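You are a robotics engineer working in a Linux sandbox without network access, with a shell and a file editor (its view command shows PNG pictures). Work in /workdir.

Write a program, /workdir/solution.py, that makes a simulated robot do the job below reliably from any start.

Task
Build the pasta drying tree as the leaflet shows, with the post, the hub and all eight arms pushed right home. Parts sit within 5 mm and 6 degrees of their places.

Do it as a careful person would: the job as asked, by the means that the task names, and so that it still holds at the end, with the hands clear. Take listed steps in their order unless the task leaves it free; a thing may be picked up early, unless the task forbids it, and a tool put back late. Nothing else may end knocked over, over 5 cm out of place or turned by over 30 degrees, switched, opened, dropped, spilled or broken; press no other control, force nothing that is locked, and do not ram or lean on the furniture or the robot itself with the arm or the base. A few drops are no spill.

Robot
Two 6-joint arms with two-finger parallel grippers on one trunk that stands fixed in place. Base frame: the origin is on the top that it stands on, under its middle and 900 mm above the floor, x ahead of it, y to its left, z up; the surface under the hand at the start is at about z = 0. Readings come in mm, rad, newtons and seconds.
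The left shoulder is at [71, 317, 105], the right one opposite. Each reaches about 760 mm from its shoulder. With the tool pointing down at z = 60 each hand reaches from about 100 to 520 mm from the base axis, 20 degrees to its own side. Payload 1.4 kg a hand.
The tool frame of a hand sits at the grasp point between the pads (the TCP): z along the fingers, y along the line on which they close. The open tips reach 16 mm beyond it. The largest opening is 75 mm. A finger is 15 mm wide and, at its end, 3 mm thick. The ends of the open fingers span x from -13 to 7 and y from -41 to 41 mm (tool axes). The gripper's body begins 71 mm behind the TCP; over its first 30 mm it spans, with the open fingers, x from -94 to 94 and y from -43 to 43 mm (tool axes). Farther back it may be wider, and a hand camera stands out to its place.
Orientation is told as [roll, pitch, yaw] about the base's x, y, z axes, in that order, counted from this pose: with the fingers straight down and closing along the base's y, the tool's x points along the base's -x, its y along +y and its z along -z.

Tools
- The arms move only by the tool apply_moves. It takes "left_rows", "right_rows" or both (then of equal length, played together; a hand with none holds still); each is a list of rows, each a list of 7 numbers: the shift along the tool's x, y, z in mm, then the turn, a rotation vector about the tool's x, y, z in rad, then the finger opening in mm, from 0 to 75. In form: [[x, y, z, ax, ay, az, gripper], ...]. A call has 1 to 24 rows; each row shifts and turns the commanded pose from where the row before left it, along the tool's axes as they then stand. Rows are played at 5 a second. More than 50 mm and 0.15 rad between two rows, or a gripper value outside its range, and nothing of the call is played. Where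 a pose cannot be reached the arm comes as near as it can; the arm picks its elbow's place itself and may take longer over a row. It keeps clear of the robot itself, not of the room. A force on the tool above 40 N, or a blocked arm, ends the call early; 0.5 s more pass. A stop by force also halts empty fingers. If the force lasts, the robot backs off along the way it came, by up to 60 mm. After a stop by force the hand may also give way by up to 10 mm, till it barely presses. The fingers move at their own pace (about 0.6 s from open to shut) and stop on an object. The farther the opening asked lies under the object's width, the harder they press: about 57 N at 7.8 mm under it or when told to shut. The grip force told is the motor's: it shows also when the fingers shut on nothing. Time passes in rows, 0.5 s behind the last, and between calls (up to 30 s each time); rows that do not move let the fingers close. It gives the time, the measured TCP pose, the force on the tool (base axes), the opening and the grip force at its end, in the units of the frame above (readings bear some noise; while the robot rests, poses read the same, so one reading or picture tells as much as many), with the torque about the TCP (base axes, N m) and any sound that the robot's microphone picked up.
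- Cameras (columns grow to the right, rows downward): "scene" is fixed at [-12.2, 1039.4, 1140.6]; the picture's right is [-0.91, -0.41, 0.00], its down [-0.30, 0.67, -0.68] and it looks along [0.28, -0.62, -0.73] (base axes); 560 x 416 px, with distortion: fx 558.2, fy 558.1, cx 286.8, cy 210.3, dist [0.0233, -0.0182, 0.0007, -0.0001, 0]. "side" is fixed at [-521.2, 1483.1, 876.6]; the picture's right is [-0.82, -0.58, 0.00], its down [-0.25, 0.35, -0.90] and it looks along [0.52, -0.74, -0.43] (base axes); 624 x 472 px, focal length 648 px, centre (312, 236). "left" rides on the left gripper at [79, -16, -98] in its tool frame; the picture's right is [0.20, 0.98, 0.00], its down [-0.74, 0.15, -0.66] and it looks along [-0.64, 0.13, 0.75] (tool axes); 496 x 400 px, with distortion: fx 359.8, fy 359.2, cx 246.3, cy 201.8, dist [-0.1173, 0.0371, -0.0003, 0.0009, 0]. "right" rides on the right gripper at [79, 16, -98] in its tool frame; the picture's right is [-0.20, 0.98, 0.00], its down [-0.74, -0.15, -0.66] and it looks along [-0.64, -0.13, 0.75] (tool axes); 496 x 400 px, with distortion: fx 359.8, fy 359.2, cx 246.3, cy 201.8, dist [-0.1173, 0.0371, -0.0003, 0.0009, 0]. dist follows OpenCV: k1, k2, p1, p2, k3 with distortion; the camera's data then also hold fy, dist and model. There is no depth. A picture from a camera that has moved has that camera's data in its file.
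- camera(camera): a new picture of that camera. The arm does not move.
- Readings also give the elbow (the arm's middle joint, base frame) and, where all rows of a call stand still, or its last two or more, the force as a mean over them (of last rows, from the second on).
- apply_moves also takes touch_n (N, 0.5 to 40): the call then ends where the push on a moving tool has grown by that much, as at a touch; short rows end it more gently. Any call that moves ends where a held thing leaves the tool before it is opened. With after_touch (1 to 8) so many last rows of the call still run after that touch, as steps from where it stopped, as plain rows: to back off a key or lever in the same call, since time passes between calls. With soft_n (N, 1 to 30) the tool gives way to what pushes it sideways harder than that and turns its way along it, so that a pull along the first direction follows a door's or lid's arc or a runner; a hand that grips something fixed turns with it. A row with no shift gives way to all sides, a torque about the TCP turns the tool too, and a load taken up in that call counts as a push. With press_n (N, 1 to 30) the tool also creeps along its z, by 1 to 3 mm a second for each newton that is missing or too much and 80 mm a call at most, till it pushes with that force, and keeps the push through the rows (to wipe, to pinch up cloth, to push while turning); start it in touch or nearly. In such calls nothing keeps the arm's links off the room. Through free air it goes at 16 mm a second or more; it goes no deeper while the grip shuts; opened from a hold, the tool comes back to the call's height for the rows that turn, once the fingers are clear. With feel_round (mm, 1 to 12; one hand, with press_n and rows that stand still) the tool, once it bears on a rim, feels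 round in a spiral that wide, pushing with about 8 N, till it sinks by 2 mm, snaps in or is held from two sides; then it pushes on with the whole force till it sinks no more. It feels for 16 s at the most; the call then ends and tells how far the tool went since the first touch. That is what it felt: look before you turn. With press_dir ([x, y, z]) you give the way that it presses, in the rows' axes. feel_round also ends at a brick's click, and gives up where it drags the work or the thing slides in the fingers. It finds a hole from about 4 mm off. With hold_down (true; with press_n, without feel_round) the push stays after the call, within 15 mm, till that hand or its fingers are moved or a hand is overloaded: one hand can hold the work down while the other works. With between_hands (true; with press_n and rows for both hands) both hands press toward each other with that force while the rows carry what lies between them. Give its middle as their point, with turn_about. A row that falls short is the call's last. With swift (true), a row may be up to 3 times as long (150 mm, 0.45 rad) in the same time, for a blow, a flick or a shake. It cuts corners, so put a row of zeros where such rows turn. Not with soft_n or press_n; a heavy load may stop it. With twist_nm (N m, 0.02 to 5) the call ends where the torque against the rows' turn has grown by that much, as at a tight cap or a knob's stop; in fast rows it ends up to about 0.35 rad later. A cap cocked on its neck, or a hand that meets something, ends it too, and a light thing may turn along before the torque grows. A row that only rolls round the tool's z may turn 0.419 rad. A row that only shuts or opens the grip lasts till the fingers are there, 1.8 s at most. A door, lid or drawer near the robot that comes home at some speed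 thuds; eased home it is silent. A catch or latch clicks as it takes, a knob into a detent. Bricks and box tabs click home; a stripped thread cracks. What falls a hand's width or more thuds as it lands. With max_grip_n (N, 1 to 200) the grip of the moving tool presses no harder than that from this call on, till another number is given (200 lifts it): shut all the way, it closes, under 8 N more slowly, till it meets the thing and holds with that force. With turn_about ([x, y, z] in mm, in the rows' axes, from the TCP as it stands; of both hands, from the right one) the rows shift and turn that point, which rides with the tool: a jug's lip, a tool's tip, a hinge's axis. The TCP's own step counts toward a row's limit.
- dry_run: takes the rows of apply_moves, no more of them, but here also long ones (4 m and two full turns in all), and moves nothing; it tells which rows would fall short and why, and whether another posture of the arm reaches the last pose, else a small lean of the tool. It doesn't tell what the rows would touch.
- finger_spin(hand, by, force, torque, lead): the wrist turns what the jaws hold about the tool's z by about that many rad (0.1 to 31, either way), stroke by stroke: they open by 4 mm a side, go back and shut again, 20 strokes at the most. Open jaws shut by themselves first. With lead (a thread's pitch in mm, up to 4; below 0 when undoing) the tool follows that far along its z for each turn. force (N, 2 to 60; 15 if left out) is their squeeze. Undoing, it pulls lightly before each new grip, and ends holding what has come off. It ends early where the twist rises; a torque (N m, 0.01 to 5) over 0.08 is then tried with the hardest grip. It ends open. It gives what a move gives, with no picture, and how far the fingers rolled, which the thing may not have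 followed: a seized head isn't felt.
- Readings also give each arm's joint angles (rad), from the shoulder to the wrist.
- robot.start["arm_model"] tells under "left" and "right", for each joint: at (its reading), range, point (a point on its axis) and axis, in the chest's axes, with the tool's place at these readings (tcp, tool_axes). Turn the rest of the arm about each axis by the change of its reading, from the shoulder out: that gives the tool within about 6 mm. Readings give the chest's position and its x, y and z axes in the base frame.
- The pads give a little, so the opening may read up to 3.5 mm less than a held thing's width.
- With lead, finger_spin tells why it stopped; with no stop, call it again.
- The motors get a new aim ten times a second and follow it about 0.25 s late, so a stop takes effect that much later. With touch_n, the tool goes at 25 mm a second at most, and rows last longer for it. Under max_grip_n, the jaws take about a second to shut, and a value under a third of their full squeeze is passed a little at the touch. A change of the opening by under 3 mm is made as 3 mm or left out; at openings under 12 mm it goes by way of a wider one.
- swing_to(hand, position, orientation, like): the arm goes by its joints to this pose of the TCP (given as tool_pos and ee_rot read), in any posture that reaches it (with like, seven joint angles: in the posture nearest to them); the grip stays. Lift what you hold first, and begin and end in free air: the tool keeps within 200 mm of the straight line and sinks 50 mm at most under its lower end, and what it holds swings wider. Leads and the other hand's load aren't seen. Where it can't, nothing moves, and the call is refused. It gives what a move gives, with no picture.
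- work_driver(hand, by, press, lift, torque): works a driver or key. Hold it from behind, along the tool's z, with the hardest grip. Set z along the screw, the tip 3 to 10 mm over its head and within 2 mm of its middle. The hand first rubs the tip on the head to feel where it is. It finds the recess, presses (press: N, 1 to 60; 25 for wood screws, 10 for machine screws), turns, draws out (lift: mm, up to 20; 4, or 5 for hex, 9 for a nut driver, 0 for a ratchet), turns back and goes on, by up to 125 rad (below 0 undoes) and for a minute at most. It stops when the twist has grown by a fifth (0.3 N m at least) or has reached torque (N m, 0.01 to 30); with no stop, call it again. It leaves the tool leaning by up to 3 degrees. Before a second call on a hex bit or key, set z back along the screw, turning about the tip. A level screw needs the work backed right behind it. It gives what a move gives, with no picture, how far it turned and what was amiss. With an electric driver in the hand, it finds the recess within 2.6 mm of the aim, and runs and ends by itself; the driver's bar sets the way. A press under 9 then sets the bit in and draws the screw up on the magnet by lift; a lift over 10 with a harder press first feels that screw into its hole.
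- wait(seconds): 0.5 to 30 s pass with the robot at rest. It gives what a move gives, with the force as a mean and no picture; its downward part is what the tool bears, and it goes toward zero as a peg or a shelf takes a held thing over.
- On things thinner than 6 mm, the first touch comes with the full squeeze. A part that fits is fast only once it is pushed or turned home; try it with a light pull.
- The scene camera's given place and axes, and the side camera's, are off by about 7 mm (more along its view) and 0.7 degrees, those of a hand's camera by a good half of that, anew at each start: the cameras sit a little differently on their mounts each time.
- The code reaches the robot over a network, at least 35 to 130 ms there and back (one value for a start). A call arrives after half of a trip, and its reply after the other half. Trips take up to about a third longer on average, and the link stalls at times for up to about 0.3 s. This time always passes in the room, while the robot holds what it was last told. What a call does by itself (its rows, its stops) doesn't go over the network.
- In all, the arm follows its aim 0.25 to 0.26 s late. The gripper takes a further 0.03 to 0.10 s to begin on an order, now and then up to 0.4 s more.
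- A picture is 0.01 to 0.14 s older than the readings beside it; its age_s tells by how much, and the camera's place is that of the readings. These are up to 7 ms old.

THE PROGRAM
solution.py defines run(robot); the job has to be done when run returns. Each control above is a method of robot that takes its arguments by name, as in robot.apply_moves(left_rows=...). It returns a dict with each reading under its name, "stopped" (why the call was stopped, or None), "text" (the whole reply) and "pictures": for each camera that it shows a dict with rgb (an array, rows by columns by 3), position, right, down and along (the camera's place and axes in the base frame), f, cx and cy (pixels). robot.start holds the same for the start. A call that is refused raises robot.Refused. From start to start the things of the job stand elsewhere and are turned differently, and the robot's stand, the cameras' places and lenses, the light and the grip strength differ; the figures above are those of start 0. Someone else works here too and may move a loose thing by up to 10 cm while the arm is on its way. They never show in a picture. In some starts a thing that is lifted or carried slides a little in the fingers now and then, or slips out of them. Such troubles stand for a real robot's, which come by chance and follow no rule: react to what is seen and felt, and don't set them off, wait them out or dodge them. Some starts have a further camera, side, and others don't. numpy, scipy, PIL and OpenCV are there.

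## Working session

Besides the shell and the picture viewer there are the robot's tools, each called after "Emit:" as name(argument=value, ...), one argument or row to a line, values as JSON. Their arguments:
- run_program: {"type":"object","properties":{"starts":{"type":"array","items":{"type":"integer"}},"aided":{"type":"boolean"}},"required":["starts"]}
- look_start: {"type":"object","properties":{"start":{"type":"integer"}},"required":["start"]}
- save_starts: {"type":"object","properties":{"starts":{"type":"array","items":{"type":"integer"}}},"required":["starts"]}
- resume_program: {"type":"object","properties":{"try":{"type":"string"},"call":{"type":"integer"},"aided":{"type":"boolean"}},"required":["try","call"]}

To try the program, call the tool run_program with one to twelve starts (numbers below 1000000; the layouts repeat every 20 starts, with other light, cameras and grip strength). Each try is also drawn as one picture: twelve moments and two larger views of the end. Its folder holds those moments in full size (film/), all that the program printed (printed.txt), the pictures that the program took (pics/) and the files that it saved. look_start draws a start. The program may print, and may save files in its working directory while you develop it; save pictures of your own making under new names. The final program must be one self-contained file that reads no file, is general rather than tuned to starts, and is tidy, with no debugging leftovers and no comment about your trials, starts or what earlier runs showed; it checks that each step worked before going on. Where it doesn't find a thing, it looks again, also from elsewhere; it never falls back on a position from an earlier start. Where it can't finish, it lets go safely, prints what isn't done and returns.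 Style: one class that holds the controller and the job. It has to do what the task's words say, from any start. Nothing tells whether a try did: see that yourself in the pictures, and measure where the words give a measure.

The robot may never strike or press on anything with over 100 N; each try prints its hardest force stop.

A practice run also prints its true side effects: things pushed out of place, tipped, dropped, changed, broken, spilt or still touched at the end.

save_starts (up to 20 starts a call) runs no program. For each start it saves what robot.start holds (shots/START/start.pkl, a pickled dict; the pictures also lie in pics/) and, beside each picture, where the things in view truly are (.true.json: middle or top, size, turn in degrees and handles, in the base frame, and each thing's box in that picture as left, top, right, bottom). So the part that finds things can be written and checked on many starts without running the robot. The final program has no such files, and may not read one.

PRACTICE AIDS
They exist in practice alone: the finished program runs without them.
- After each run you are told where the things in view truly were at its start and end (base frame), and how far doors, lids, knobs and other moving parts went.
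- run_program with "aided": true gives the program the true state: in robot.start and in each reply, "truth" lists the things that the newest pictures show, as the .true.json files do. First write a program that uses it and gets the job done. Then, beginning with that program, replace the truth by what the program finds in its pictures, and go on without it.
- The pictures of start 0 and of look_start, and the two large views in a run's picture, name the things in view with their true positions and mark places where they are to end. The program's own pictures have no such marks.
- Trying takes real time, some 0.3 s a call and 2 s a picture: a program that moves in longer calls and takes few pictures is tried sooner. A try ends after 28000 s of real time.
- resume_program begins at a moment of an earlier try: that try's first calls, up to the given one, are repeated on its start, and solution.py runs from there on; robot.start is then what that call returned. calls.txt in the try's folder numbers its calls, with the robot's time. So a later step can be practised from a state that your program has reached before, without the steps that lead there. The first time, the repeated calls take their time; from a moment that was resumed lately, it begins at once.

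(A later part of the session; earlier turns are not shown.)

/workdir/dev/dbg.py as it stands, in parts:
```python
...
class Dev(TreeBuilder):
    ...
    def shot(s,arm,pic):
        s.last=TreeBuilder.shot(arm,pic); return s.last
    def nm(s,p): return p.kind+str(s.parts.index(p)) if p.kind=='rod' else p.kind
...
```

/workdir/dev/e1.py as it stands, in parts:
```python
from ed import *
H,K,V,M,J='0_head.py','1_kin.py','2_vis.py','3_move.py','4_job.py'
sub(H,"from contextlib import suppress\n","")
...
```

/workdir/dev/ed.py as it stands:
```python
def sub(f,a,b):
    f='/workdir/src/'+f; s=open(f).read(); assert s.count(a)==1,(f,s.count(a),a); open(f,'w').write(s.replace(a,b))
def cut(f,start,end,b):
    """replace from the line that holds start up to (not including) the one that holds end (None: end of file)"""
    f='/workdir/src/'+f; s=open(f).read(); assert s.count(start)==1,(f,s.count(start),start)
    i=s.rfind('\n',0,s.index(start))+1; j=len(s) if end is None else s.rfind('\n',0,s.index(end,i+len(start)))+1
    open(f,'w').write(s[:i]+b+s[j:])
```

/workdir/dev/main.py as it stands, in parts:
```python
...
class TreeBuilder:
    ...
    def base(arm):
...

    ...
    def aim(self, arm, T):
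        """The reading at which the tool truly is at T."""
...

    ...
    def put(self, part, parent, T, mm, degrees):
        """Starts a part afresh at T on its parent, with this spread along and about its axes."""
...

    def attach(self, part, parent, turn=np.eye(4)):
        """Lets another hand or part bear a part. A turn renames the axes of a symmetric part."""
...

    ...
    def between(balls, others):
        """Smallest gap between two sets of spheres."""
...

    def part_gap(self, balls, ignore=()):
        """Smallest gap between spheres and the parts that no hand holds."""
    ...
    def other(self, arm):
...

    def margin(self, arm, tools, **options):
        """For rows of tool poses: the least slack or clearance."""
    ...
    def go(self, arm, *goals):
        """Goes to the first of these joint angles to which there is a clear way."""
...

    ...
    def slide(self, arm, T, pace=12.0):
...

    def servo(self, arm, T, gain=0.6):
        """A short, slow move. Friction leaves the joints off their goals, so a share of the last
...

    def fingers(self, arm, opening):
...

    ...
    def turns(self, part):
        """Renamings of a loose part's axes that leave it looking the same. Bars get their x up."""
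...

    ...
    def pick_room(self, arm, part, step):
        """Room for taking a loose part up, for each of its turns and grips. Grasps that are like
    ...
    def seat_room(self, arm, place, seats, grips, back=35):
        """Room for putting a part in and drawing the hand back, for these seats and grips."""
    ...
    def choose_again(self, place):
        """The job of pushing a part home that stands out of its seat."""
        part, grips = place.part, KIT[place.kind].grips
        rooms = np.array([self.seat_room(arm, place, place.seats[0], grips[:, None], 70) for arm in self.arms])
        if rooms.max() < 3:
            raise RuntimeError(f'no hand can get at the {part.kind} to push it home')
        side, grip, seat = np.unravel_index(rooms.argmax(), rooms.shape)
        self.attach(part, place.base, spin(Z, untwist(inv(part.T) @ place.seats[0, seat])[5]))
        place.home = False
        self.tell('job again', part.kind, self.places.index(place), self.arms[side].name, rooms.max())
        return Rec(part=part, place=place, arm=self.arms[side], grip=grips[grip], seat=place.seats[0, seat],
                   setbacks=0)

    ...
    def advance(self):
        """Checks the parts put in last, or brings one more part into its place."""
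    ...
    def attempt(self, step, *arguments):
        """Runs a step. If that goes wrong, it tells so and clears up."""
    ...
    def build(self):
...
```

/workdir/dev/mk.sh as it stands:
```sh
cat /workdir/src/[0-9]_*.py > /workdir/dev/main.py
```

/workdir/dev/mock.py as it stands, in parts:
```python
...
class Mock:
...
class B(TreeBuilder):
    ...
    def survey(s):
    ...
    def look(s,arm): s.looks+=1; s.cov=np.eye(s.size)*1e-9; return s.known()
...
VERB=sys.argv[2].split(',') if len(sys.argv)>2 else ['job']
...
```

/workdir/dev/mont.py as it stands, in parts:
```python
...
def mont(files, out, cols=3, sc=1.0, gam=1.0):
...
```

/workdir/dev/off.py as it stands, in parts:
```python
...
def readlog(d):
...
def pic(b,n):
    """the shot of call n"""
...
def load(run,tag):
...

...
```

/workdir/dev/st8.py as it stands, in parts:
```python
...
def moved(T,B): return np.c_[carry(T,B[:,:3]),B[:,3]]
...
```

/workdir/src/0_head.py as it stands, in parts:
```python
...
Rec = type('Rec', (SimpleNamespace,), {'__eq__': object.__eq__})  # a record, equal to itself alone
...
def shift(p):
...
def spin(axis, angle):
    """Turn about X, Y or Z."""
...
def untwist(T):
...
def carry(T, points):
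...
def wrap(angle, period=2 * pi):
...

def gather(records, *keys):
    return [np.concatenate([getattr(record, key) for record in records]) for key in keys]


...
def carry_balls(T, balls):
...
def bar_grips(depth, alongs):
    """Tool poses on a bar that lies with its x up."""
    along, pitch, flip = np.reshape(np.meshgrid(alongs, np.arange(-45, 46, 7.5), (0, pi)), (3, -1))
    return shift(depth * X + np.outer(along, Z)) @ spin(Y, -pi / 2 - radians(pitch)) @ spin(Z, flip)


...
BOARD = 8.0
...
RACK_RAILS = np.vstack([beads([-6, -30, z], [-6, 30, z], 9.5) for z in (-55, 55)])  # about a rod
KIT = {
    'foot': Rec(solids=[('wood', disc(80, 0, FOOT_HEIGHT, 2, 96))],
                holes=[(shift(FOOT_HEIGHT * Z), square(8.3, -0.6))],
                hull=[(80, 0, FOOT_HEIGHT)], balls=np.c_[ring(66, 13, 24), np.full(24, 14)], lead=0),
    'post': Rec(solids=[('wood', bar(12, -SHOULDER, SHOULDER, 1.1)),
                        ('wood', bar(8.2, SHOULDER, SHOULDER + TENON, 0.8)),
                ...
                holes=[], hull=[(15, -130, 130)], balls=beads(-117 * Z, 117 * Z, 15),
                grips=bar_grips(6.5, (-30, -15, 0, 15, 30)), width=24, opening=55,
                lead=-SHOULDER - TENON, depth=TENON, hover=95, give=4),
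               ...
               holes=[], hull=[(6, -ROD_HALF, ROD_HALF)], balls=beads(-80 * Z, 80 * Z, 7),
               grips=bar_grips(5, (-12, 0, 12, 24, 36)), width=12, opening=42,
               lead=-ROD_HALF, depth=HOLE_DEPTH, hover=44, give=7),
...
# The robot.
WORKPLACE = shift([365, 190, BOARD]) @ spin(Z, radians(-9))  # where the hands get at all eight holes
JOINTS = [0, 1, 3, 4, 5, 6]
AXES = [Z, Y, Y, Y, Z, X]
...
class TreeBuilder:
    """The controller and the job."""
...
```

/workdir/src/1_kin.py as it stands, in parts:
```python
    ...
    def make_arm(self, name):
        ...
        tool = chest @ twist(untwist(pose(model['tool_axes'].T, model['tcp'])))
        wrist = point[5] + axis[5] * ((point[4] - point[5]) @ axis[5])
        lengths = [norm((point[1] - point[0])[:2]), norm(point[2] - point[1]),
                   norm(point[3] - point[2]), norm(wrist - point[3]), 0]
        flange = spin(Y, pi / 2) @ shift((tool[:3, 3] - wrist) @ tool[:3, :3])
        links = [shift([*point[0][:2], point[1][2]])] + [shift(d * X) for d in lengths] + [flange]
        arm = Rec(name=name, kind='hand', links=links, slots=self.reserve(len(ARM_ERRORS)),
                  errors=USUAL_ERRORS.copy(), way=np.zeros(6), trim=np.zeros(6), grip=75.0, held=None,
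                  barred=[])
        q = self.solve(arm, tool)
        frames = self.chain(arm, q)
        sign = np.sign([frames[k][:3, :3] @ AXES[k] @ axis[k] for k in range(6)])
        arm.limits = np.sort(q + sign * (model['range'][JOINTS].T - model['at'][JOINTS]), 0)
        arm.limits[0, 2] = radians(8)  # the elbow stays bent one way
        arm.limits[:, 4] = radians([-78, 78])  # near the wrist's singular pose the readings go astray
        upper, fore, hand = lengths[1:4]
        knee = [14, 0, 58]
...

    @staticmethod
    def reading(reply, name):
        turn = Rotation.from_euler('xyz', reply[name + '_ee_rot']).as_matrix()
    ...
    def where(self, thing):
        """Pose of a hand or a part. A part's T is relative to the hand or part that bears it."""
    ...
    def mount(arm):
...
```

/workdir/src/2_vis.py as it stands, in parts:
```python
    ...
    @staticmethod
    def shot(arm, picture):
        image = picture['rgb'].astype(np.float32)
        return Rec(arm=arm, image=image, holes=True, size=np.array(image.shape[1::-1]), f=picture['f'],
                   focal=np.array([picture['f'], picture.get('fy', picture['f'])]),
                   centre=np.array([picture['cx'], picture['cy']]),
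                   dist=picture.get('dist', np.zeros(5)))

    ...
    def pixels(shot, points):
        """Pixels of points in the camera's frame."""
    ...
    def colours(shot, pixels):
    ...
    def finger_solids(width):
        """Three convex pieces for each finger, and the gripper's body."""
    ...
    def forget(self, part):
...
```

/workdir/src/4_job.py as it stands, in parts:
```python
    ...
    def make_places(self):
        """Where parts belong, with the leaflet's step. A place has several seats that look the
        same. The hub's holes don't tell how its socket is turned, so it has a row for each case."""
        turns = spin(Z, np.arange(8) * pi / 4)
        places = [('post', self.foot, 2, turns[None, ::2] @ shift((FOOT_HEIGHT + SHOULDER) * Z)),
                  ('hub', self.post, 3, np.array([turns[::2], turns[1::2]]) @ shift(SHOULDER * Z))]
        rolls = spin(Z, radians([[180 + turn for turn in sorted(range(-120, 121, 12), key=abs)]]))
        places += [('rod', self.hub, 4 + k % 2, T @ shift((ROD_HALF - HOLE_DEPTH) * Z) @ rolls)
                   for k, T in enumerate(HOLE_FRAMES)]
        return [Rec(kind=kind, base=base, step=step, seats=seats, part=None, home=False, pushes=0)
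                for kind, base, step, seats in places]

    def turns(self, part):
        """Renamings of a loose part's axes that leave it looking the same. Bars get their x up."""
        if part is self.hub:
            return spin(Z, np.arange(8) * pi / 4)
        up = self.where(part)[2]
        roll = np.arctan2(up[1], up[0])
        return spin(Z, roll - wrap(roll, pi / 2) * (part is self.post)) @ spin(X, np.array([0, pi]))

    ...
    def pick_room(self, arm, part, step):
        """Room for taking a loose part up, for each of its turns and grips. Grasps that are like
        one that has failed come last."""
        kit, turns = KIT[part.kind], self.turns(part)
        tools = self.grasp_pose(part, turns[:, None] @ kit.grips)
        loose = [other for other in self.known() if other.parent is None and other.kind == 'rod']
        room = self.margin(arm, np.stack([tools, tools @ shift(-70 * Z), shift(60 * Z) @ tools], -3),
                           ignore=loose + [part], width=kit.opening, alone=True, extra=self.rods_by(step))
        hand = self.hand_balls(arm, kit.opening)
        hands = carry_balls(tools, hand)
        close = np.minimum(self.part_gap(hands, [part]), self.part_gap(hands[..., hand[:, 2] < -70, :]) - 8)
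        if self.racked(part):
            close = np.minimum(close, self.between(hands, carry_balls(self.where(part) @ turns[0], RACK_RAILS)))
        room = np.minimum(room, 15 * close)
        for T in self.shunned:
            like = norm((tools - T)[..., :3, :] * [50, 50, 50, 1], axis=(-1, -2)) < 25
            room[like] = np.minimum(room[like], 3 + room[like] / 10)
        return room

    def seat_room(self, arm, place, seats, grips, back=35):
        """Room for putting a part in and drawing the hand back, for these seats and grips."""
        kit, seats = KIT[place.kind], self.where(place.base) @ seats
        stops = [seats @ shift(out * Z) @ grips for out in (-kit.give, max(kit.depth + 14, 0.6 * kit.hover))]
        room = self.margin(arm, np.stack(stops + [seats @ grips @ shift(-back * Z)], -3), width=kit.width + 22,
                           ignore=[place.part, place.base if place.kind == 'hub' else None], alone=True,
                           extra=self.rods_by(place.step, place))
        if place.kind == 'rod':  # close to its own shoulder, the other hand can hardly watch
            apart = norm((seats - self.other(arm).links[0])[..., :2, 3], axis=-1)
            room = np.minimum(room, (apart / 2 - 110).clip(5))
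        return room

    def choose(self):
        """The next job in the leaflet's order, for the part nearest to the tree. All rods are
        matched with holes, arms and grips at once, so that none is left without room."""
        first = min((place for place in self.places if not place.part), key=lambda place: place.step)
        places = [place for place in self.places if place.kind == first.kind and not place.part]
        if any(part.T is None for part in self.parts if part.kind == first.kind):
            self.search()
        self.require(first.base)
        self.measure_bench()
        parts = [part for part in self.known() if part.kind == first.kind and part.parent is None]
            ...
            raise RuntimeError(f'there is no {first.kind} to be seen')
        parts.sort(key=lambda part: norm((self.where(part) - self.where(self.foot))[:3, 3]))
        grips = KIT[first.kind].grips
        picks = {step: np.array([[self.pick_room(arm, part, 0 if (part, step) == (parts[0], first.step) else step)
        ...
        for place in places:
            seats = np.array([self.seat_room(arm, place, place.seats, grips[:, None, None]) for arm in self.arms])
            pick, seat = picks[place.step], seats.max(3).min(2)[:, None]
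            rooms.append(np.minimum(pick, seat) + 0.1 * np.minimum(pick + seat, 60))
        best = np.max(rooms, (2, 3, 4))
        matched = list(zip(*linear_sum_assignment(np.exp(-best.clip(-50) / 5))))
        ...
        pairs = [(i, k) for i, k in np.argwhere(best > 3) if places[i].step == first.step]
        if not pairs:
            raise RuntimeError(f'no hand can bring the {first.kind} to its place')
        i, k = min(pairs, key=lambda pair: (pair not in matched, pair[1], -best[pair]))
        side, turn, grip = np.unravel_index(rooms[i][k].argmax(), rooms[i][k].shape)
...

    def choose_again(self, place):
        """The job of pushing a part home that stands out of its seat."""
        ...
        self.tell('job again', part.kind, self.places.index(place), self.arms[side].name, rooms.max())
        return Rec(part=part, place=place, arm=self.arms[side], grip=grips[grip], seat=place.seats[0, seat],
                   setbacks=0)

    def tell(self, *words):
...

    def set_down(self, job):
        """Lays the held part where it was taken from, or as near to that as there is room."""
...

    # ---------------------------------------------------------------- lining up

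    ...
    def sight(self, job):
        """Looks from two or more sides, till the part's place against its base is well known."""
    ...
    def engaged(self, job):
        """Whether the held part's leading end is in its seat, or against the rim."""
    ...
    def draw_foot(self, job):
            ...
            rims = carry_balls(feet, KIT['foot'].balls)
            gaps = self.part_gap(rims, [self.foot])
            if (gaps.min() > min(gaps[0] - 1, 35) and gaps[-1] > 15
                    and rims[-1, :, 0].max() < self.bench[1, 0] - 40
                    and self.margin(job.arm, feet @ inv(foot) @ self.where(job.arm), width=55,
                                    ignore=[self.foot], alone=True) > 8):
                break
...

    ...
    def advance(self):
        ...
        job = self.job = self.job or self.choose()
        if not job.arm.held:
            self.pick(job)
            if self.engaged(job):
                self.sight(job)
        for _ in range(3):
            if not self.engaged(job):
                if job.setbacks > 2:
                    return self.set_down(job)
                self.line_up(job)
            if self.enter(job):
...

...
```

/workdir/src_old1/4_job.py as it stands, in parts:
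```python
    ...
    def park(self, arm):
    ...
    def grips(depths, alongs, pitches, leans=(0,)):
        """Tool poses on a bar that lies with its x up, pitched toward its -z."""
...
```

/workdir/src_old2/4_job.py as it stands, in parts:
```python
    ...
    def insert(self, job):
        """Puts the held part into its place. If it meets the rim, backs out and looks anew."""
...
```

View /workdir/tmp/m.png

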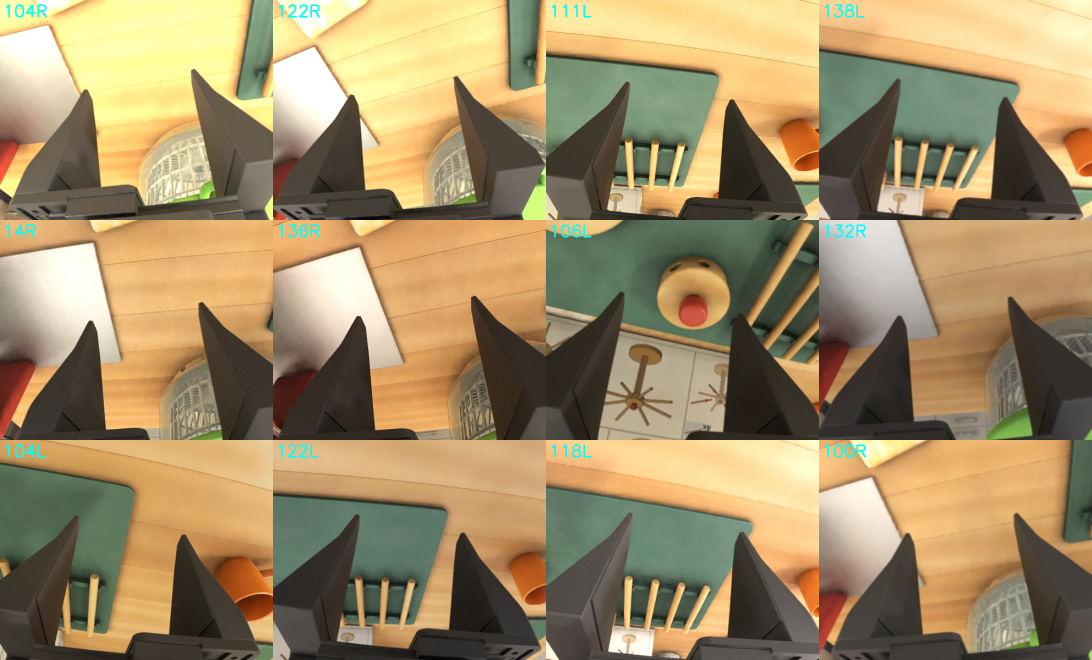

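```bash
cd /workdir/dev; python - <<'E'
from ed import *
cut('2_vis.py',"    def shot(arm, picture):","    @staticmethod",
'''    def shot(self, arm, picture):
        """A picture with its lens. The fingers are grey, so the first pictures of them tell the
        camera's colour cast, which is taken out. A clipped red stays as warm as wood."""
        raw = picture['rgb'].astype(np.float32)
        shot = Rec(arm=arm, image=raw, holes=True, size=np.array(raw.shape[1::-1]), f=picture['f'],
                   focal=np.array([picture['f'], picture.get('fy', picture['f'])]),
                   centre=np.array([picture['cx'], picture['cy']]), dist=picture.get('dist', np.zeros(5)))
        if len(arm.tints) < 5:
            inside = np.vstack([(s[:, None] + s + s.mean(0)) / 3 for s in self.finger_solids(arm.width)[1:5:3]])
            grey = np.median(self.colours(shot, self.pixels(shot, carry(inv(self.mount(arm)), inside))), (0, 1))
            arm.tints.append((grey + 10) / (grey[1] + 10))
        red, green, blue = np.moveaxis(raw * np.float32(USUAL_TINT / np.median(arm.tints, 0)), -1, 0)
        red = np.where(raw[..., 0] > 250, np.maximum(red, np.minimum(1.2 * green, raw[..., 0])), red)
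        shot.image = np.dstack([red, green, blue])
        return shot

''')
sub('2_vis.py',"""    @staticmethod
    def shot(self""","""    def shot(self""")
sub('1_kin.py',"barred=[])","barred=[], tints=[])") if "barred=[])" in open('/workdir/src/1_kin.py').read() else sub('0_head.py',"barred=[])","barred=[], tints=[])")
sub('0_head.py',"""JOINTS = [0""","""USUAL_TINT = np.array([1.06, 1, 0.92])  # of the fingers, in warm kitchen light
JOINTS = [0""")
sub('0_head.py',"shift([365, 190, BOARD]) @ spin(Z, radians(-9))","shift([380, 190, BOARD]) @ spin(Z, radians(-10))")
sub('4_job.py',"< self.bench[1, 0] - 40","< self.bench[1, 0] - 35")
sub('0_head.py',"bar_grips(6.5, (-30, -15, 0, 15, 30))","bar_grips(6.5, (-30, -15, 0, 15, 30, 50, 70, 85, 100))")
sub('0_head.py',"np.arange(-45, 46, 7.5)","np.arange(-52.5, 53, 7.5)")
sub('0_head.py',"bar_grips(5, (-12, 0, 12, 24, 36))","bar_grips(5, (-24, -12, 0, 12, 24, 36))")
sub('4_job.py',"""        room = np.minimum(room, 15 * close)
""","""        room = np.minimum(room, 15 * close)
        if part is self.post:  # held far from its middle, it may sag in the fingers
            room = np.minimum(room, 400 / (abs(kit.grips[:, 2, 3]) + 1))
""")
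sub('4_job.py',"(apart / 2 - 110).clip(5)","(apart / 2 - 110).clip(2)")
sub('4_job.py',"""            rooms.append(np.minimum(pick, seat) + 0.1 * np.minimum(pick + seat, 60))
""","""            room = np.minimum(pick, seat) + 0.1 * np.minimum(pick + seat, 60)
            rooms.append(np.minimum(room, 3 + (room - 3) * place.trust[:, None, None]))
""")
sub('4_job.py',"""        return [Rec(kind=kind, base=base, step=step, seats=seats, part=None, home=False, pushes=0)
                for""","""        return [Rec(kind=kind, base=base, step=step, seats=seats, part=None, home=False, pushes=0,
                    trust=np.ones(2)) for""")
sub('4_job.py',"""                if job.setbacks > 2:
""","""                if job.setbacks > 2:
                    job.place.trust[self.arms.index(job.arm)] /= 10  # the other hand may do better
""")
sub('4_job.py',"""        if not pairs:
""","""        if not pairs:
            self.forget(parts[0])  # so that it is looked at afresh
""")
E
sed -i 's/s.last=TreeBuilder.shot(arm,pic)/s.last=TreeBuilder.shot(s,arm,pic)/' dbg.py; sh mk.sh
cat > an26.py <<'E'
from off import *
for d in ['37_62','35_28','35_24','32_34','35_21']:
    try: log=readlog('/workdir/runs/%03d_start%s'%(int(d.split('_')[0]),d.split('_')[1]))
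    except Exception as e: print(e); continue
    class R: start=log[0][2]
    b=TreeBuilder(R); b.full=log; b.dir='/workdir/runs/%03d_start%s'%(int(d.split('_')[0]),d.split('_')[1])
    for a in b.arms:
        p=dict(R.start['pictures'][a.name]); p['rgb']=cv2.imread(b.dir+f'/pics/000_{a.name}.png')[:,:,::-1]; b.shot(a,p)
    ims=[]
    for n in [n for n in range(1,22) if log[n][0]=='camera']: ims.append(pic(b,n).image.clip(0,255).astype(np.uint8)[:,:,::-1])
    print(d,[np.array(a.tints)[:,[0,2]].round(2).tolist() for a in b.arms])
    if d=='37_62':
        from mont import mont; mont(ims,'/workdir/tmp/m.png',4,0.5)
E
python an26.py
```

```text
37_62 [[[1.4900000095367432, 0.7099999785423279], [1.5099999904632568, 0.7099999785423279], [1.6200000047683716, 0.6499999761581421], [1.6100000143051147, 0.6700000166893005], [1.5800000429153442, 0.6899999976158142]], [[1.190000057220459, 0.8399999737739563], [1.100000023841858, 0.949999988079071], [1.1100000143051147, 0.9100000262260437], [1.1399999856948853, 0.9100000262260437], [1.190000057220459, 0.8299999833106995]]]
35_28 [[[1.1699999570846558, 0.7900000214576721], [1.190000057220459, 0.800000011920929], [1.149999976158142, 0.8600000143051147], [1.100000023841858, 0.8799999952316284], [1.1299999952316284, 0.8399999737739563]], [[1.1299999952316284, 0.7799999713897705], [1.090000033378601, 0.8500000238418579], [1.0800000429153442, 0.800000011920929], [1.0199999809265137, 0.8199999928474426]]]
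35_24 [[[1.0399999618530273, 1.0199999809265137], [1.0299999713897705, 0.9100000262260437], [1.0199999809265137, 0.9599999785423279], [1.0099999904632568, 0.9700000286102295], [1.0199999809265137, 0.9100000262260437]], [[1.100000023841858, 0.9700000286102295], [1.0800000429153442, 0.9800000190734863], [1.1200000047683716, 0.9200000166893005], [1.090000033378601, 0.9900000095367432], [1.1799999475479126, 0.8799999952316284]]]
32_34 [[[0.9399999976158142, 0.9300000071525574], [0.9399999976158142, 0.9399999976158142], [0.9599999785423279, 0.9300000071525574], [0.949999988079071, 0.9599999785423279], [0.8799999952316284, 1.0299999713897705]], [[1.0199999809265137, 0.9100000262260437], [0.9800000190734863, 0.9700000286102295], [0.9800000190734863, 0.9599999785423279], [0.9900000095367432, 0.949999988079071], [1.1299999952316284, 0.8799999952316284]]]
35_21 [[[1.1399999856948853, 0.8500000238418579], [1.1399999856948853, 0.8700000047683716], [1.149999976158142, 0.8700000047683716], [1.159999966621399, 0.8199999928474426], [1.1100000143051147, 0.8500000238418579]], [[1.1299999952316284, 0.8600000143051147], [1.1200000047683716, 0.9200000166893005], [1.1200000047683716, 0.8299999833106995], [1.1399999856948853, 0.8500000238418579], [1.1299999952316284, 0.8600000143051147]]]
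```

View /workdir/tmp/m.png

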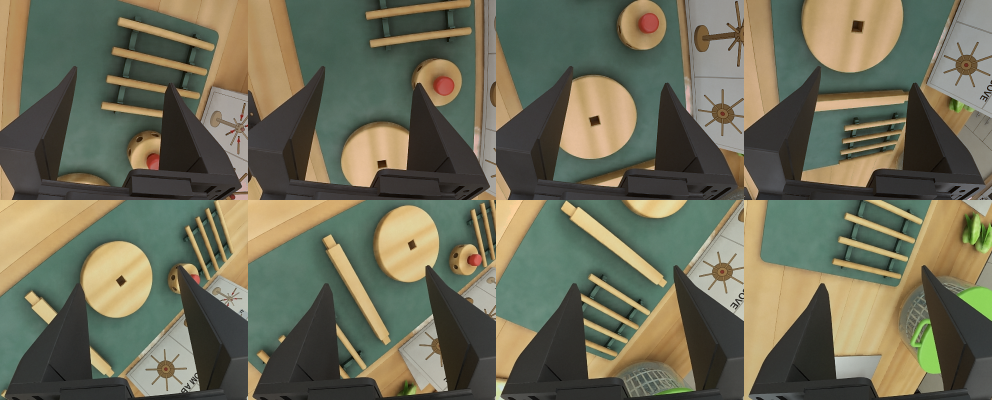

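```bash
cd /workdir/dev; export OMP_NUM_THREADS=1; python - <<'E'
from ed import *
sub('0_head.py',"[1.06, 1, 0.92]","[1.09, 1, 0.89]")
E
sh mk.sh; cat > an27.py <<'E'
from mock import *
import mock
mock.VERB[:]=[]
kind=sys.argv[1]; rng=np.random.default_rng(int(sys.argv[2]))
for trial in range(int(sys.argv[3])):
    l=int(rng.integers(20)); r=Mock(l); b=r.b=B(r); b.layout=l; b.survey(); part=getattr(b,kind); T0=part.T
    while True:
        a=rng.uniform(0,2*pi); d=rng.uniform(30,100)*np.array([np.cos(a),np.sin(a),0]); part.T=shift(d)@T0
        rails=np.vstack([carry_balls(b.where(x)@b.turns(x)[0],RACK_RAILS) for x in b.rods]); bl=carry_balls(part.T,KIT[kind].balls)
        if b.part_gap(bl,[part])>1 and b.between(bl,rails)>-6 and (bl[:,0]+bl[:,3]).max()<b.bench[1,0]+(15 if kind=='post' else 5): break
    log=[]; b.tell=lambda *w: log.append((w[5],w[6][2].round(),w[-1]) if w[0]=='job' else 'again' if w[0]=='job again' else None)
    for k in range(10):
        if b.places[1].part: break
        b.attempt(b.advance)
    out=''
    if b.places[1].part:
        b.attempt(b.advance)
        import main; orig=main.linear_sum_assignment; box=[]
        def spy(C): m=orig(C); box.append(np.round(-5*np.log(C[m])).min()); return m
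        main.linear_sum_assignment=spy; b.attempt(b.choose); main.linear_sum_assignment=orig; out=box
    print(l,d[:2].round(),' '.join(str(x).replace('np.float64','') for x in log if x),b.where(b.foot)[:2,3].round(),np.degrees(wrap(untwist(b.where(b.foot))[5],pi/2)).round(),out,flush=True)
E
(python an27.py post 1 16 > ../tmp/a.txt 2>&1 & (python an27.py foot 1 8; python an27.py hub 1 8) > ../tmp/b.txt 2>&1; wait); uniq -c ../tmp/a.txt | sed 's/np.float64//g' | cut -c1-170; uniq -c ../tmp/b.txt | sed 's/np.float64//g'| cut -c1-170
```

```text
     10 Setback: 'str' object has no attribute 'round'.
      1 9 [ 38. -12.]  [275. 270.] 0.0 
     10 Setback: 'str' object has no attribute 'round'.
      1 10 [ 49. -16.]  [325. 170.] 0.0 
     10 Setback: 'str' object has no attribute 'round'.
      1 17 [-30. -10.]  [325. 220.] 0.0 
     10 Setback: 'str' object has no attribute 'round'.
      1 8 [39. 43.]  [275. 270.] 0.0 
     10 Setback: 'str' object has no attribute 'round'.
      1 18 [-7. 41.]  [325. 270.] 0.0 
     10 Setback: 'str' object has no attribute 'round'.
      1 4 [55. 49.]  [325. 220.] 0.0 
     10 Setback: 'str' object has no attribute 'round'.
      1 9 [-33.   9.]  [275. 270.] 0.0 
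     10 Setback: 'str' object has no attribute 'round'.
      1 15 [-40. -27.]  [325. 220.] 0.0 
     10 Setback: 'str' object has no attribute 'round'.
      1 6 [-66.  -4.]  [325. 170.] 0.0 
     10 Setback: 'str' object has no attribute 'round'.
      1 16 [-48.   9.]  [325. 270.] 0.0 
     10 Setback: 'str' object has no attribute 'round'.
      1 18 [37. 52.]  [325. 270.] 0.0 
     10 Setback: 'str' object has no attribute 'round'.
      1 0 [-27. -17.]  [325. 220.] 0.0 
      1 Setback: no hand can bring the post to its place.
      9 Setback: there is no post to be seen.
      1 9 [29. 48.]  [275. 270.] 0.0 
     10 Setback: 'str' object has no attribute 'round'.
      1 13 [25. 52.]  [325. 220.] 0.0 
     10 Setback: 'str' object has no attribute 'round'.
      1 10 [-42. -12.]  [325. 170.] 0.0 
     10 Setback: 'str' object has no attribute 'round'.
      1 0 [47. -1.]  [325. 220.] 0.0 
     10 Setback: 'str' object has no attribute 'round'.
      1 9 [ 38. -12.]  [313. 258.] 0.0 
     10 Setback: 'str' object has no attribute 'round'.
      1 10 [ 49. -16.]  [374. 154.] 0.0 
     10 Setback: 'str' object has no attribute 'round'.
      1 17 [ 28. -52.]  [353. 168.] 0.0 
     10 Setback: 'str' object has no attribute 'round'.
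      1 8 [-30. -10.]  [245. 260.] 0.0 
     10 Setback: 'str' object has no attribute 'round'.
      1 17 [-52. -13.]  [273. 207.] 0.0 
     10 Setback: 'str' object has no attribute 'round'.
      1 15 [ 12. -50.]  [337. 170.] 0.0 
     10 Setback: 'str' object has no attribute 'round'.
      1 2 [39. 43.]  [364. 263.] 0.0 
     10 Setback: 'str' object has no attribute 'round'.
      1 9 [14. 46.]  [289. 316.] 0.0 
     10 Setback: 'str' object has no attribute 'round'.
      1 9 [ 38. -12.]  [275. 270.] 0.0 
     10 Setback: 'str' object has no attribute 'round'.
      1 10 [-52. -13.]  [325. 170.] 0.0 
     10 Setback: 'str' object has no attribute 'round'.
      1 9 [  0. -50.]  [275. 270.] 0.0 
     10 Setback: 'str' object has no attribute 'round'.
      1 15 [-98.   9.]  [325. 220.] 0.0 
     10 Setback: 'str' object has no attribute 'round'.
      1 14 [-11. -67.]  [325. 270.] 0.0 
     10 Setback: 'str' object has no attribute 'round'.
      1 19 [ 65. -12.]  [325. 220.] 0.0 
     10 Setback: 'str' object has no attribute 'round'.
      1 5 [-33.   9.]  [325. 220.] 0.0 
     10 Setback: 'str' object has no attribute 'round'.
      1 2 [-40. -27.]  [325. 220.] 0.0 
```

```bash
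cd /workdir/dev; export OMP_NUM_THREADS=1; sed -i 's/(w\[5\],w\[6\]\[2\].round(),w\[-1\])/"%s %.0f m%.0f"%(w[6][0],w[7][2],w[-1])/' an27.py; (python an27.py post 1 20 > ../tmp/a.txt 2>&1 & (python an27.py foot 2 10; python an27.py hub 3 10) > ../tmp/b.txt 2>&1; wait); uniq -c ../tmp/a.txt | sed 's/np.float64//g' | cut -c1-170; echo; uniq -c ../tmp/b.txt | sed 's/np.float64//g'| cut -c1-170
```

```text
      1 9 [ 38. -12.] r 30 m17 l 53 m38 l 24 m20 [375. 190.] -10.0 [(17.0)]
      1 Setback: the left arm is at a joint limit.
      1 10 [ 49. -16.] l -15 m18 l 53 m38 l 0 m20 [375. 190.] -10.0 [(18.0)]
      1 17 [-30. -10.] r 30 m18 l 53 m38 r 36 m24 [375. 190.] -10.0 [(18.0)]
      1 8 [39. 43.] r -15 m6 l 53 m38 l 24 m20 [375. 190.] -10.0 [(17.0)]
      1 18 [-7. 41.] l 50 m10 l 53 m38 l 0 m20 [375. 190.] -10.0 [(16.0)]
      1 4 [55. 49.] l -30 m9 l 53 m38 r 36 m24 [375. 190.] -10.0 [(18.0)]
      1 9 [-33.   9.] r 0 m19 l 53 m38 l 24 m20 [375. 190.] -10.0 [(17.0)]
      1 15 [-40. -27.] r 30 m19 l 53 m38 r 36 m24 [375. 190.] -10.0 [(18.0)]
      1 6 [-66.  -4.] r 15 m19 l 53 m38 l 24 m21 [375. 170.] -10.0 [(18.0)]
      1 16 [-48.   9.] r 30 m18 l 53 m38 l 0 m20 [375. 190.] -10.0 [(16.0)]
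      1 18 [37. 52.] l 50 m8 l 53 m38 l 0 m20 [375. 190.] -10.0 [(16.0)]
      1 0 [-27. -17.] r 30 m16 l 53 m38 r 36 m24 [375. 190.] -10.0 [(18.0)]
      1 Setback: no hand can bring the post to its place.
      9 Setback: there is no post to be seen.
      1 9 [29. 48.]  [275. 270.] 0.0 
      1 13 [25. 52.] l 30 m14 l 53 m38 r 36 m24 [375. 190.] -10.0 [(18.0)]
      1 Setback: the left arm is at a joint limit.
      1 10 [-42. -12.] l -15 m18 l 53 m38 l 0 m20 [375. 190.] -10.0 [(18.0)]
      1 0 [47. -1.] r 100 m9 l 53 m38 r 36 m24 [375. 190.] -10.0 [(18.0)]
      1 2 [43. 21.] r 85 m10 l 53 m38 r 36 m24 [375. 190.] -10.0 [(18.0)]
      1 5 [39. 41.] l -30 m9 l 53 m38 r 36 m24 [375. 190.] -10.0 [(18.0)]
      1 1 [-53.  18.] r 30 m19 l 53 m35 l 0 m20 [355. 190.] -10.0 [(18.0)]
      1 8 [34. 28.] r 0 m11 l 53 m38 l 24 m20 [375. 190.] -10.0 [(17.0)]

      1 16 [-26.  83.] r 50 m10 l 53 m40 l -24 m20 [379. 203.] -10.0 [(16.0)]
      1 Setback: the left arm is at a joint limit.
      1 5 [ -6. -43.] l -30 m16 l 53 m36 r 36 m24 [359. 177.] -10.0 [(19.0)]
      1 17 [-12.  75.] r 85 m11 l 53 m40 r 36 m24 [383. 195.] -10.0 [(16.0)]
      1 1 [-37. -15.] l -15 m19 l 53 m37 l 12 m20 [368. 175.] -10.0 [(18.0)]
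      1 14 [-29. -52.] l 30 m14 l 53 m38 l -12 m22 [376. 188.] -10.0 [(16.0)]
      1 Setback: no hand can bring the post to its place.
      9 Setback: there is no post to be seen.
      1 8 [-23. -52.]  [252. 218.] 0.0 
      1 0 [-37.  54.] r 50 m12 l 53 m39 r 36 m24 [378. 194.] -10.0 [(17.0)]
      1 3 [ 65. -53.] r 50 m14 l 53 m38 l -12 m22 [380. 187.] -10.0 [(13.0)]
      1 19 [ 56. -29.] r 50 m13 l 53 m39 r 36 m24 [381. 191.] -10.0 [(16.0)]
      1 6 [-13. -35.] l -30 m19 l 53 m37 l 12 m21 [372. 175.] -10.0 [(18.0)]
      1 16 [-32. -18.] r 50 m14 l 53 m38 l 0 m20 [375. 190.] -10.0 [(16.0)]
      1 1 [-58.  26.] l -15 m18 l 53 m39 r 36 m24 [355. 160.] -10.0 [(18.0)]
      1 5 [ -4. -38.] l 30 m13 l 53 m38 r 36 m24 [355. 170.] -10.0 [(19.0)]
      1 3 [ 55. -45.] r 50 m14 l 53 m38 l 0 m20 [375. 190.] -10.0 [(16.0)]
      1 4 [  5. -32.] l 30 m13 l 53 m38 r 36 m24 [375. 190.] -10.0 [(18.0)]
      1 9 [-15. -54.] r 15 m19 l 53 m38 l 24 m20 [375. 190.] -10.0 [(17.0)]
      1 5 [ -8. -45.] l 30 m13 l 53 m38 r 36 m24 [355. 170.] -10.0 [(19.0)]
      1 1 [-36. -80.] l -15 m18 l 53 m32 l 12 m20 [315. 180.] -10.0 [(13.0)]
      1 18 [  5. -91.] r 50 m14 l 53 m38 l 0 m20 [375. 190.] -10.0 [(16.0)]
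      1 8 [ -2. -83.] r 15 m19 l 53 m38 l 24 m21 [375. 170.] -10.0 [(16.0)]
```

```bash
cd /workdir/dev; export OMP_NUM_THREADS=1; cat > an28.py <<'E'
from mock import *
for l,kind,d in [(9,'post',[29,48,0]),(8,'foot',[-23,-52,0])]:
    r=Mock(l); b=r.b=B(r); b.layout=l; b.survey(); part=getattr(b,kind); part.T=shift(d)@part.T
    g=KIT['post'].grips; pl=b.places[0]; al=g[:,2,3]
    for a in b.arms:
        pk=b.pick_room(a,b.post,0); st=b.seat_room(a,pl,pl.seats,g[:,None,None]).max(2).min(1)
        print(l,a.name,' | '.join('%d: %s %.0f'%(x,'/'.join('%.0f'%v for v in pk[:,al==x].max(1)),st[al==x].max()) for x in np.unique(al)))
r=Mock(10); b=r.b=B(r); b.layout=10; b.survey(); b.post.T=shift([49,-16,0])@b.post.T
try: b.advance()
except Exception: print([f.name for f in traceback.extract_tb(sys.exc_info()[2])],np.degrees(b.left.q))
E
python an28.py
```

```text
9 left -30: -95/13 10 | -15: 0/13 17 | 0: 9/9 26 | 15: 13/0 37 | 30: 13/-95 38 | 50: 8/-187 34 | 70: 6/-204 29 | 85: 5/-163 29 | 100: 4/-84 29
9 right -30: -95/-5 47 | -15: -23/-16 43 | 0: -16/-16 56 | 15: -16/-23 53 | 30: -5/-95 67 | 50: -16/-187 69 | 70: -16/-204 76 | 85: -16/-163 87 | 100: -16/-84 84
8 left -30: -181/13 32 | -15: -84/12 38 | 0: 2/2 39 | 15: 12/-84 38 | 30: 13/-181 32 | 50: 8/-222 32 | 70: 6/-219 27 | 85: 5/-190 26 | 100: 4/-92 21
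8 right -30: -181/13 64 | -15: -84/9 62 | 0: -6/-6 76 | 15: 9/-84 72 | 30: 13/-181 86 | 50: 8/-222 87 | 70: 6/-219 92 | 85: -5/-190 94 | 100: -4/-92 94
job post 1 [409.   4.  20.] place 0 left [  6.5   0.  -15. ] [-0.79  0.   -0.61] 0.79 18.1
['<module>', 'advance', 'let_go', 'slide', 'straight'] [  8.83 -64.12  81.7   94.93 -49.19 -60.89]
```

```bash
cd /workdir/dev; export OMP_NUM_THREADS=1; python - <<'E'
from ed import *
sub('4_job.py',"""        if part is self.hub:
            return spin(Z, np.arange(8) * pi / 4)
""","""        if part.kind == 'hub':
            return spin(Z, np.arange(8) * pi / 4)
""")
sub('4_job.py',"wrap(roll, pi / 2) * (part is self.post))","wrap(roll, pi / 2) * (part.kind == 'post'))")
sub('4_job.py',"        if part is self.post:  # held far","        if part.kind == 'post':  # held far")
sub('4_job.py',"""    def choose(self):
""","""    def grip_rooms(self, place):
        \"\"\"Room for putting a part into a place, for each hand and grip.\"\"\"
        grips = KIT[place.kind].grips[:, None, None]
        return np.array([self.seat_room(arm, place, place.seats, grips) for arm in self.arms]).max(3).min(2)

    def choose(self):
""")
sub('4_job.py',"""            seats = np.array([self.seat_room(arm, place, place.seats, grips[:, None, None]) for arm in self.arms])
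            pick, seat = picks[place.step], seats.max(3).min(2)[:, None]
""","""            pick, seat = picks[place.step], self.grip_rooms(place)[:, None]
""")
cut('4_job.py',"        if not pairs:","    def choose_again(",
'''        if pairs:
            i, k = min(pairs, key=lambda pair: (pair not in matched, pair[1], -best[pair]))
            place, part, room = places[i], parts[k], rooms[i][k]
        else:  # the part is first laid down somewhere else
            place, part, room = first, parts[0], picks[first.step][0]
        if room.max() < 3:
            self.forget(part)  # so that it is looked at afresh
            raise RuntimeError(f'no hand can take the {part.kind} up')
        side, turn, grip = np.unravel_index(room.argmax(), room.shape)
        self.attach(part, None, self.turns(part)[turn])
        self.tell('job', part.kind, self.parts.index(part), self.where(part)[:3, 3], 'place', self.places.index(place), self.arms[side].name, grips[grip][:3, 3], grips[grip][:3, 2], 'direct' if pairs else 'DETOUR', room.max().round(1))
        return Rec(part=part, place=place, arm=self.arms[side], grip=grips[grip], seat=None, setbacks=0,
                   detour=not pairs)

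''')
sub('4_job.py',"""seat=place.seats[0, seat],
                   setbacks=0)""","""seat=place.seats[0, seat],
                   setbacks=0, detour=False)""")
cut('4_job.py',"    def set_down(self, job):","    # ---------------------------------------------------------------- lining up",
'''    def free_spots(self, part):
        """Poses in which a held part could lie on the board, nearest first to where it came from."""
        kit, ((_, y0), (x1, y1)) = KIT[part.kind], self.bench
        ways = np.mgrid[-240:121:24, -288:289:24, :1].reshape(3, -1).T
        spots = shift(ways[np.argsort(norm(ways, axis=1))]) @ part.origin
        spots[1:, 2, 3] = BOARD + (part.kind != 'hub') * kit.width / 2
        balls = carry_balls(spots, kit.balls)
        free = ((balls[..., :2] > [x1 - 310, y0 + 80]) & (balls[..., :2] < [x1 - 20, y1 - 80])).all((1, 2))
        for rod in self.rods:
            if rod.origin is not None:
                free &= self.between(balls, carry_balls(rod.origin @ spin(Z, self.roll(rod.origin)), RACK_RAILS)) > 5
        free[0] = True
        return spots[free & (self.part_gap(balls) > 6)]

    def choose_spot(self, job):
        """The nearest spot for the held part from which a hand can well bring it to its place."""
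        part, place, options = job.part, job.place, []
        seat = 0 if place.base.T is None else self.grip_rooms(place)[:, None]
        for spot in self.free_spots(part):
            spots = spot @ inv(place.seats[0, 0]) @ place.seats[0]
            tools = spots @ inv(part.T)
            room = self.margin(job.arm, shift(np.outer([30, 50], Z)) @ tools[:, None], alone=True)
            later = -99
            if room.max() > 6:
                lying = Rec(kind=part.kind, parent=None, T=spot)
                later = np.minimum([self.pick_room(arm, lying, place.step) for arm in self.arms], seat).max()
            options.append((min(room.max(), 6), later, spots[(room.clip(None, 12) - tools[:, 2, 2]).argmax()]))
            if later > (9 if len(options) > 1 or job.detour else 3):
                break
        return max(options, key=lambda option: option[:2])[2]

    def set_down(self, job):
        """Lays the held part back on the bench."""
        arm, part, spot = job.arm, job.part, self.choose_spot(job)
        self.tell('set down', spot[:3, 3])
        if hasattr(job, 'grasp'):
            self.shunned.append(job.grasp)
        self.park(self.other(arm))
        self.go(arm, self.aim(arm, shift(50 * Z) @ spot @ inv(part.T)))
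        self.look(arm)
        self.slide(arm, shift(8 * Z) @ spot @ inv(part.T), 8)
        self.servo(arm, shift(Z) @ spot @ inv(part.T))
        self.fingers(arm, KIT[part.kind].opening)
        arm.held = self.job = None
        self.put(part, None, spot, 3, 3)
        self.slide(arm, self.where(arm) @ shift(-60 * Z))
        self.look(arm)

''')
sub('4_job.py',"""        up = self.where(part)[2]
        roll = np.arctan2(up[1], up[0])
""","""        roll = upward(self.where(part))
""")
sub('4_job.py',"spin(Z, self.roll(rod.origin))","spin(Z, upward(rod.origin))")
sub('0_head.py',"""def gather(""",'''def upward(T):
    """The turn about its z that brings a frame's x up."""
    return np.arctan2(T[2, 1], T[2, 0])


def gather(''')
sub('4_job.py',"""        if not job.arm.held:
            self.pick(job)
            if self.engaged(job):
                self.sight(job)
""","""        if not job.arm.held:
            self.pick(job)
            if self.engaged(job):
                self.sight(job)
        if job.detour:
            return self.set_down(job)
""")
sub('4_job.py',"""            gaps = self.part_gap(rims, [self.foot])
""","""            gaps, tools = self.part_gap(rims, [self.foot]), feet @ inv(foot) @ self.where(job.arm)
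            tools = np.concatenate([tools, tools[-1:] @ shift(-35 * Z)])
""")
sub('4_job.py',"""                    and self.margin(job.arm, feet @ inv(foot) @ self.where(job.arm), width=55,
                                    ignore=[self.foot], alone=True) > 8):""","""                    and self.margin(job.arm, tools, width=55, ignore=[self.foot], alone=True) > 8):""")
E
sh mk.sh; cat > an29.py <<'E'
from mock import *
import mock; mock.VERB[:]=['job','set down']
for l,kind,d in [(9,'post',[29,48,0]),(8,'foot',[-23,-52,0]),(10,'post',[49,-16,0])]:
    t=time.time(); r=Mock(l); b=r.b=B(r); b.layout=l; b.survey(); part=getattr(b,kind); part.T=shift(d)@part.T
    for k in range(4):
        if not b.places[0].part: b.attempt(b.advance)
    print(b.where(b.foot)[:2,3],np.degrees(wrap(untwist(b.where(b.foot))[5],pi/2)).round(),time.time()-t)
E
python an29.py | cut -c1-150
```

```text
job post 1 [339. 168.  20.] place 0 left [ 6.5  0.  15. ] [-0.92  0.    0.38] DETOUR 13.1
set down [339. 120.  20.]
job post 1 [339. 120.  20.] place 0 right [ 6.5  0.  30. ] [-0.92  0.   -0.38] direct 18.6
[375. 190.] -10.0 7.988425254821777
job post 1 [310. 120.  20.] place 0 left [ 6.5  0.  30. ] [-0.79  0.    0.61] DETOUR 12.9
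set down [310. 336.  20.]
job post 1 [310. 336.  20.] place 0 left [6.5 0.  0. ] [-0.97  0.   -0.26] direct 6.3
[382. 188.] -10.0 4.083418607711792
job post 1 [409.   4.  20.] place 0 left [  6.5   0.  -15. ] [-0.79  0.   -0.61] direct 18.1
[355. 160.] -10.0 3.7131760120391846
```

```bash
cd /workdir; cat > dev/hack.py <<'E'
import os
os.environ['OMP_NUM_THREADS']=os.environ['OPENBLAS_NUM_THREADS']='1'
import sys; sys.path.insert(0,'/workdir/dev')
from dbg import *
import main
def which(robot):
    for n in range(100,140):
        s=pickle.load(open(f'/workdir/shots/{n}/start.pkl','rb'))
        if abs(s['pictures']['left']['f']-robot.start['pictures']['left']['f'])<1e-6 and abs(s['pictures']['left']['cx']-robot.start['pictures']['left']['cx'])<1e-6: return n
class Detour(Dev):
    def choose(s):
        job=super().choose(); done=s.__dict__.setdefault('done',[])
        if done.count(job.part.kind)<(2 if job.part.kind=='rod' else 1) and not any(job.part is p for p in s.__dict__.setdefault('moved',[])):
            done.append(job.part.kind); s.moved.append(job.part); job.detour=True
        return job
    def free_spots(s,part):
        spots=super().free_spots(part)
        return spots[norm(spots[:,:2,3]-part.origin[:2,3],axis=1)>30] if s.job.detour else spots
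class Astray(Dev):
    def draw_foot(s,job):
        keep=main.WORKPLACE
        if s.places[0].pushes==0: main.WORKPLACE=shift([-40,20,0])@keep@spin(Z,.12)
        try: super().draw_foot(job)
        finally: main.WORKPLACE=keep
    def choose(s):
        keep=s.places[0].pushes
        if sum(p.home for p in s.places)<3 and keep: s.places[0].pushes=9
        try: return super().choose()
        finally:
            if s.places[0].pushes==9: s.places[0].pushes=keep
@guard
def run(robot,box):
    n=which(robot); print('which',n); C=Dev
    if n in (100,101): g=KIT['post'].grips; KIT['post'].grips=g[abs(g[:,2,3]-(100 if n==100 else 85))<1]
    if n==102: C=Detour
    if n==103: C=Astray
    b=C(robot); box.append(b); b.build()
E
sh dev/mk.sh; cp dev/hack.py solution.py
```

```text
(no output)
```

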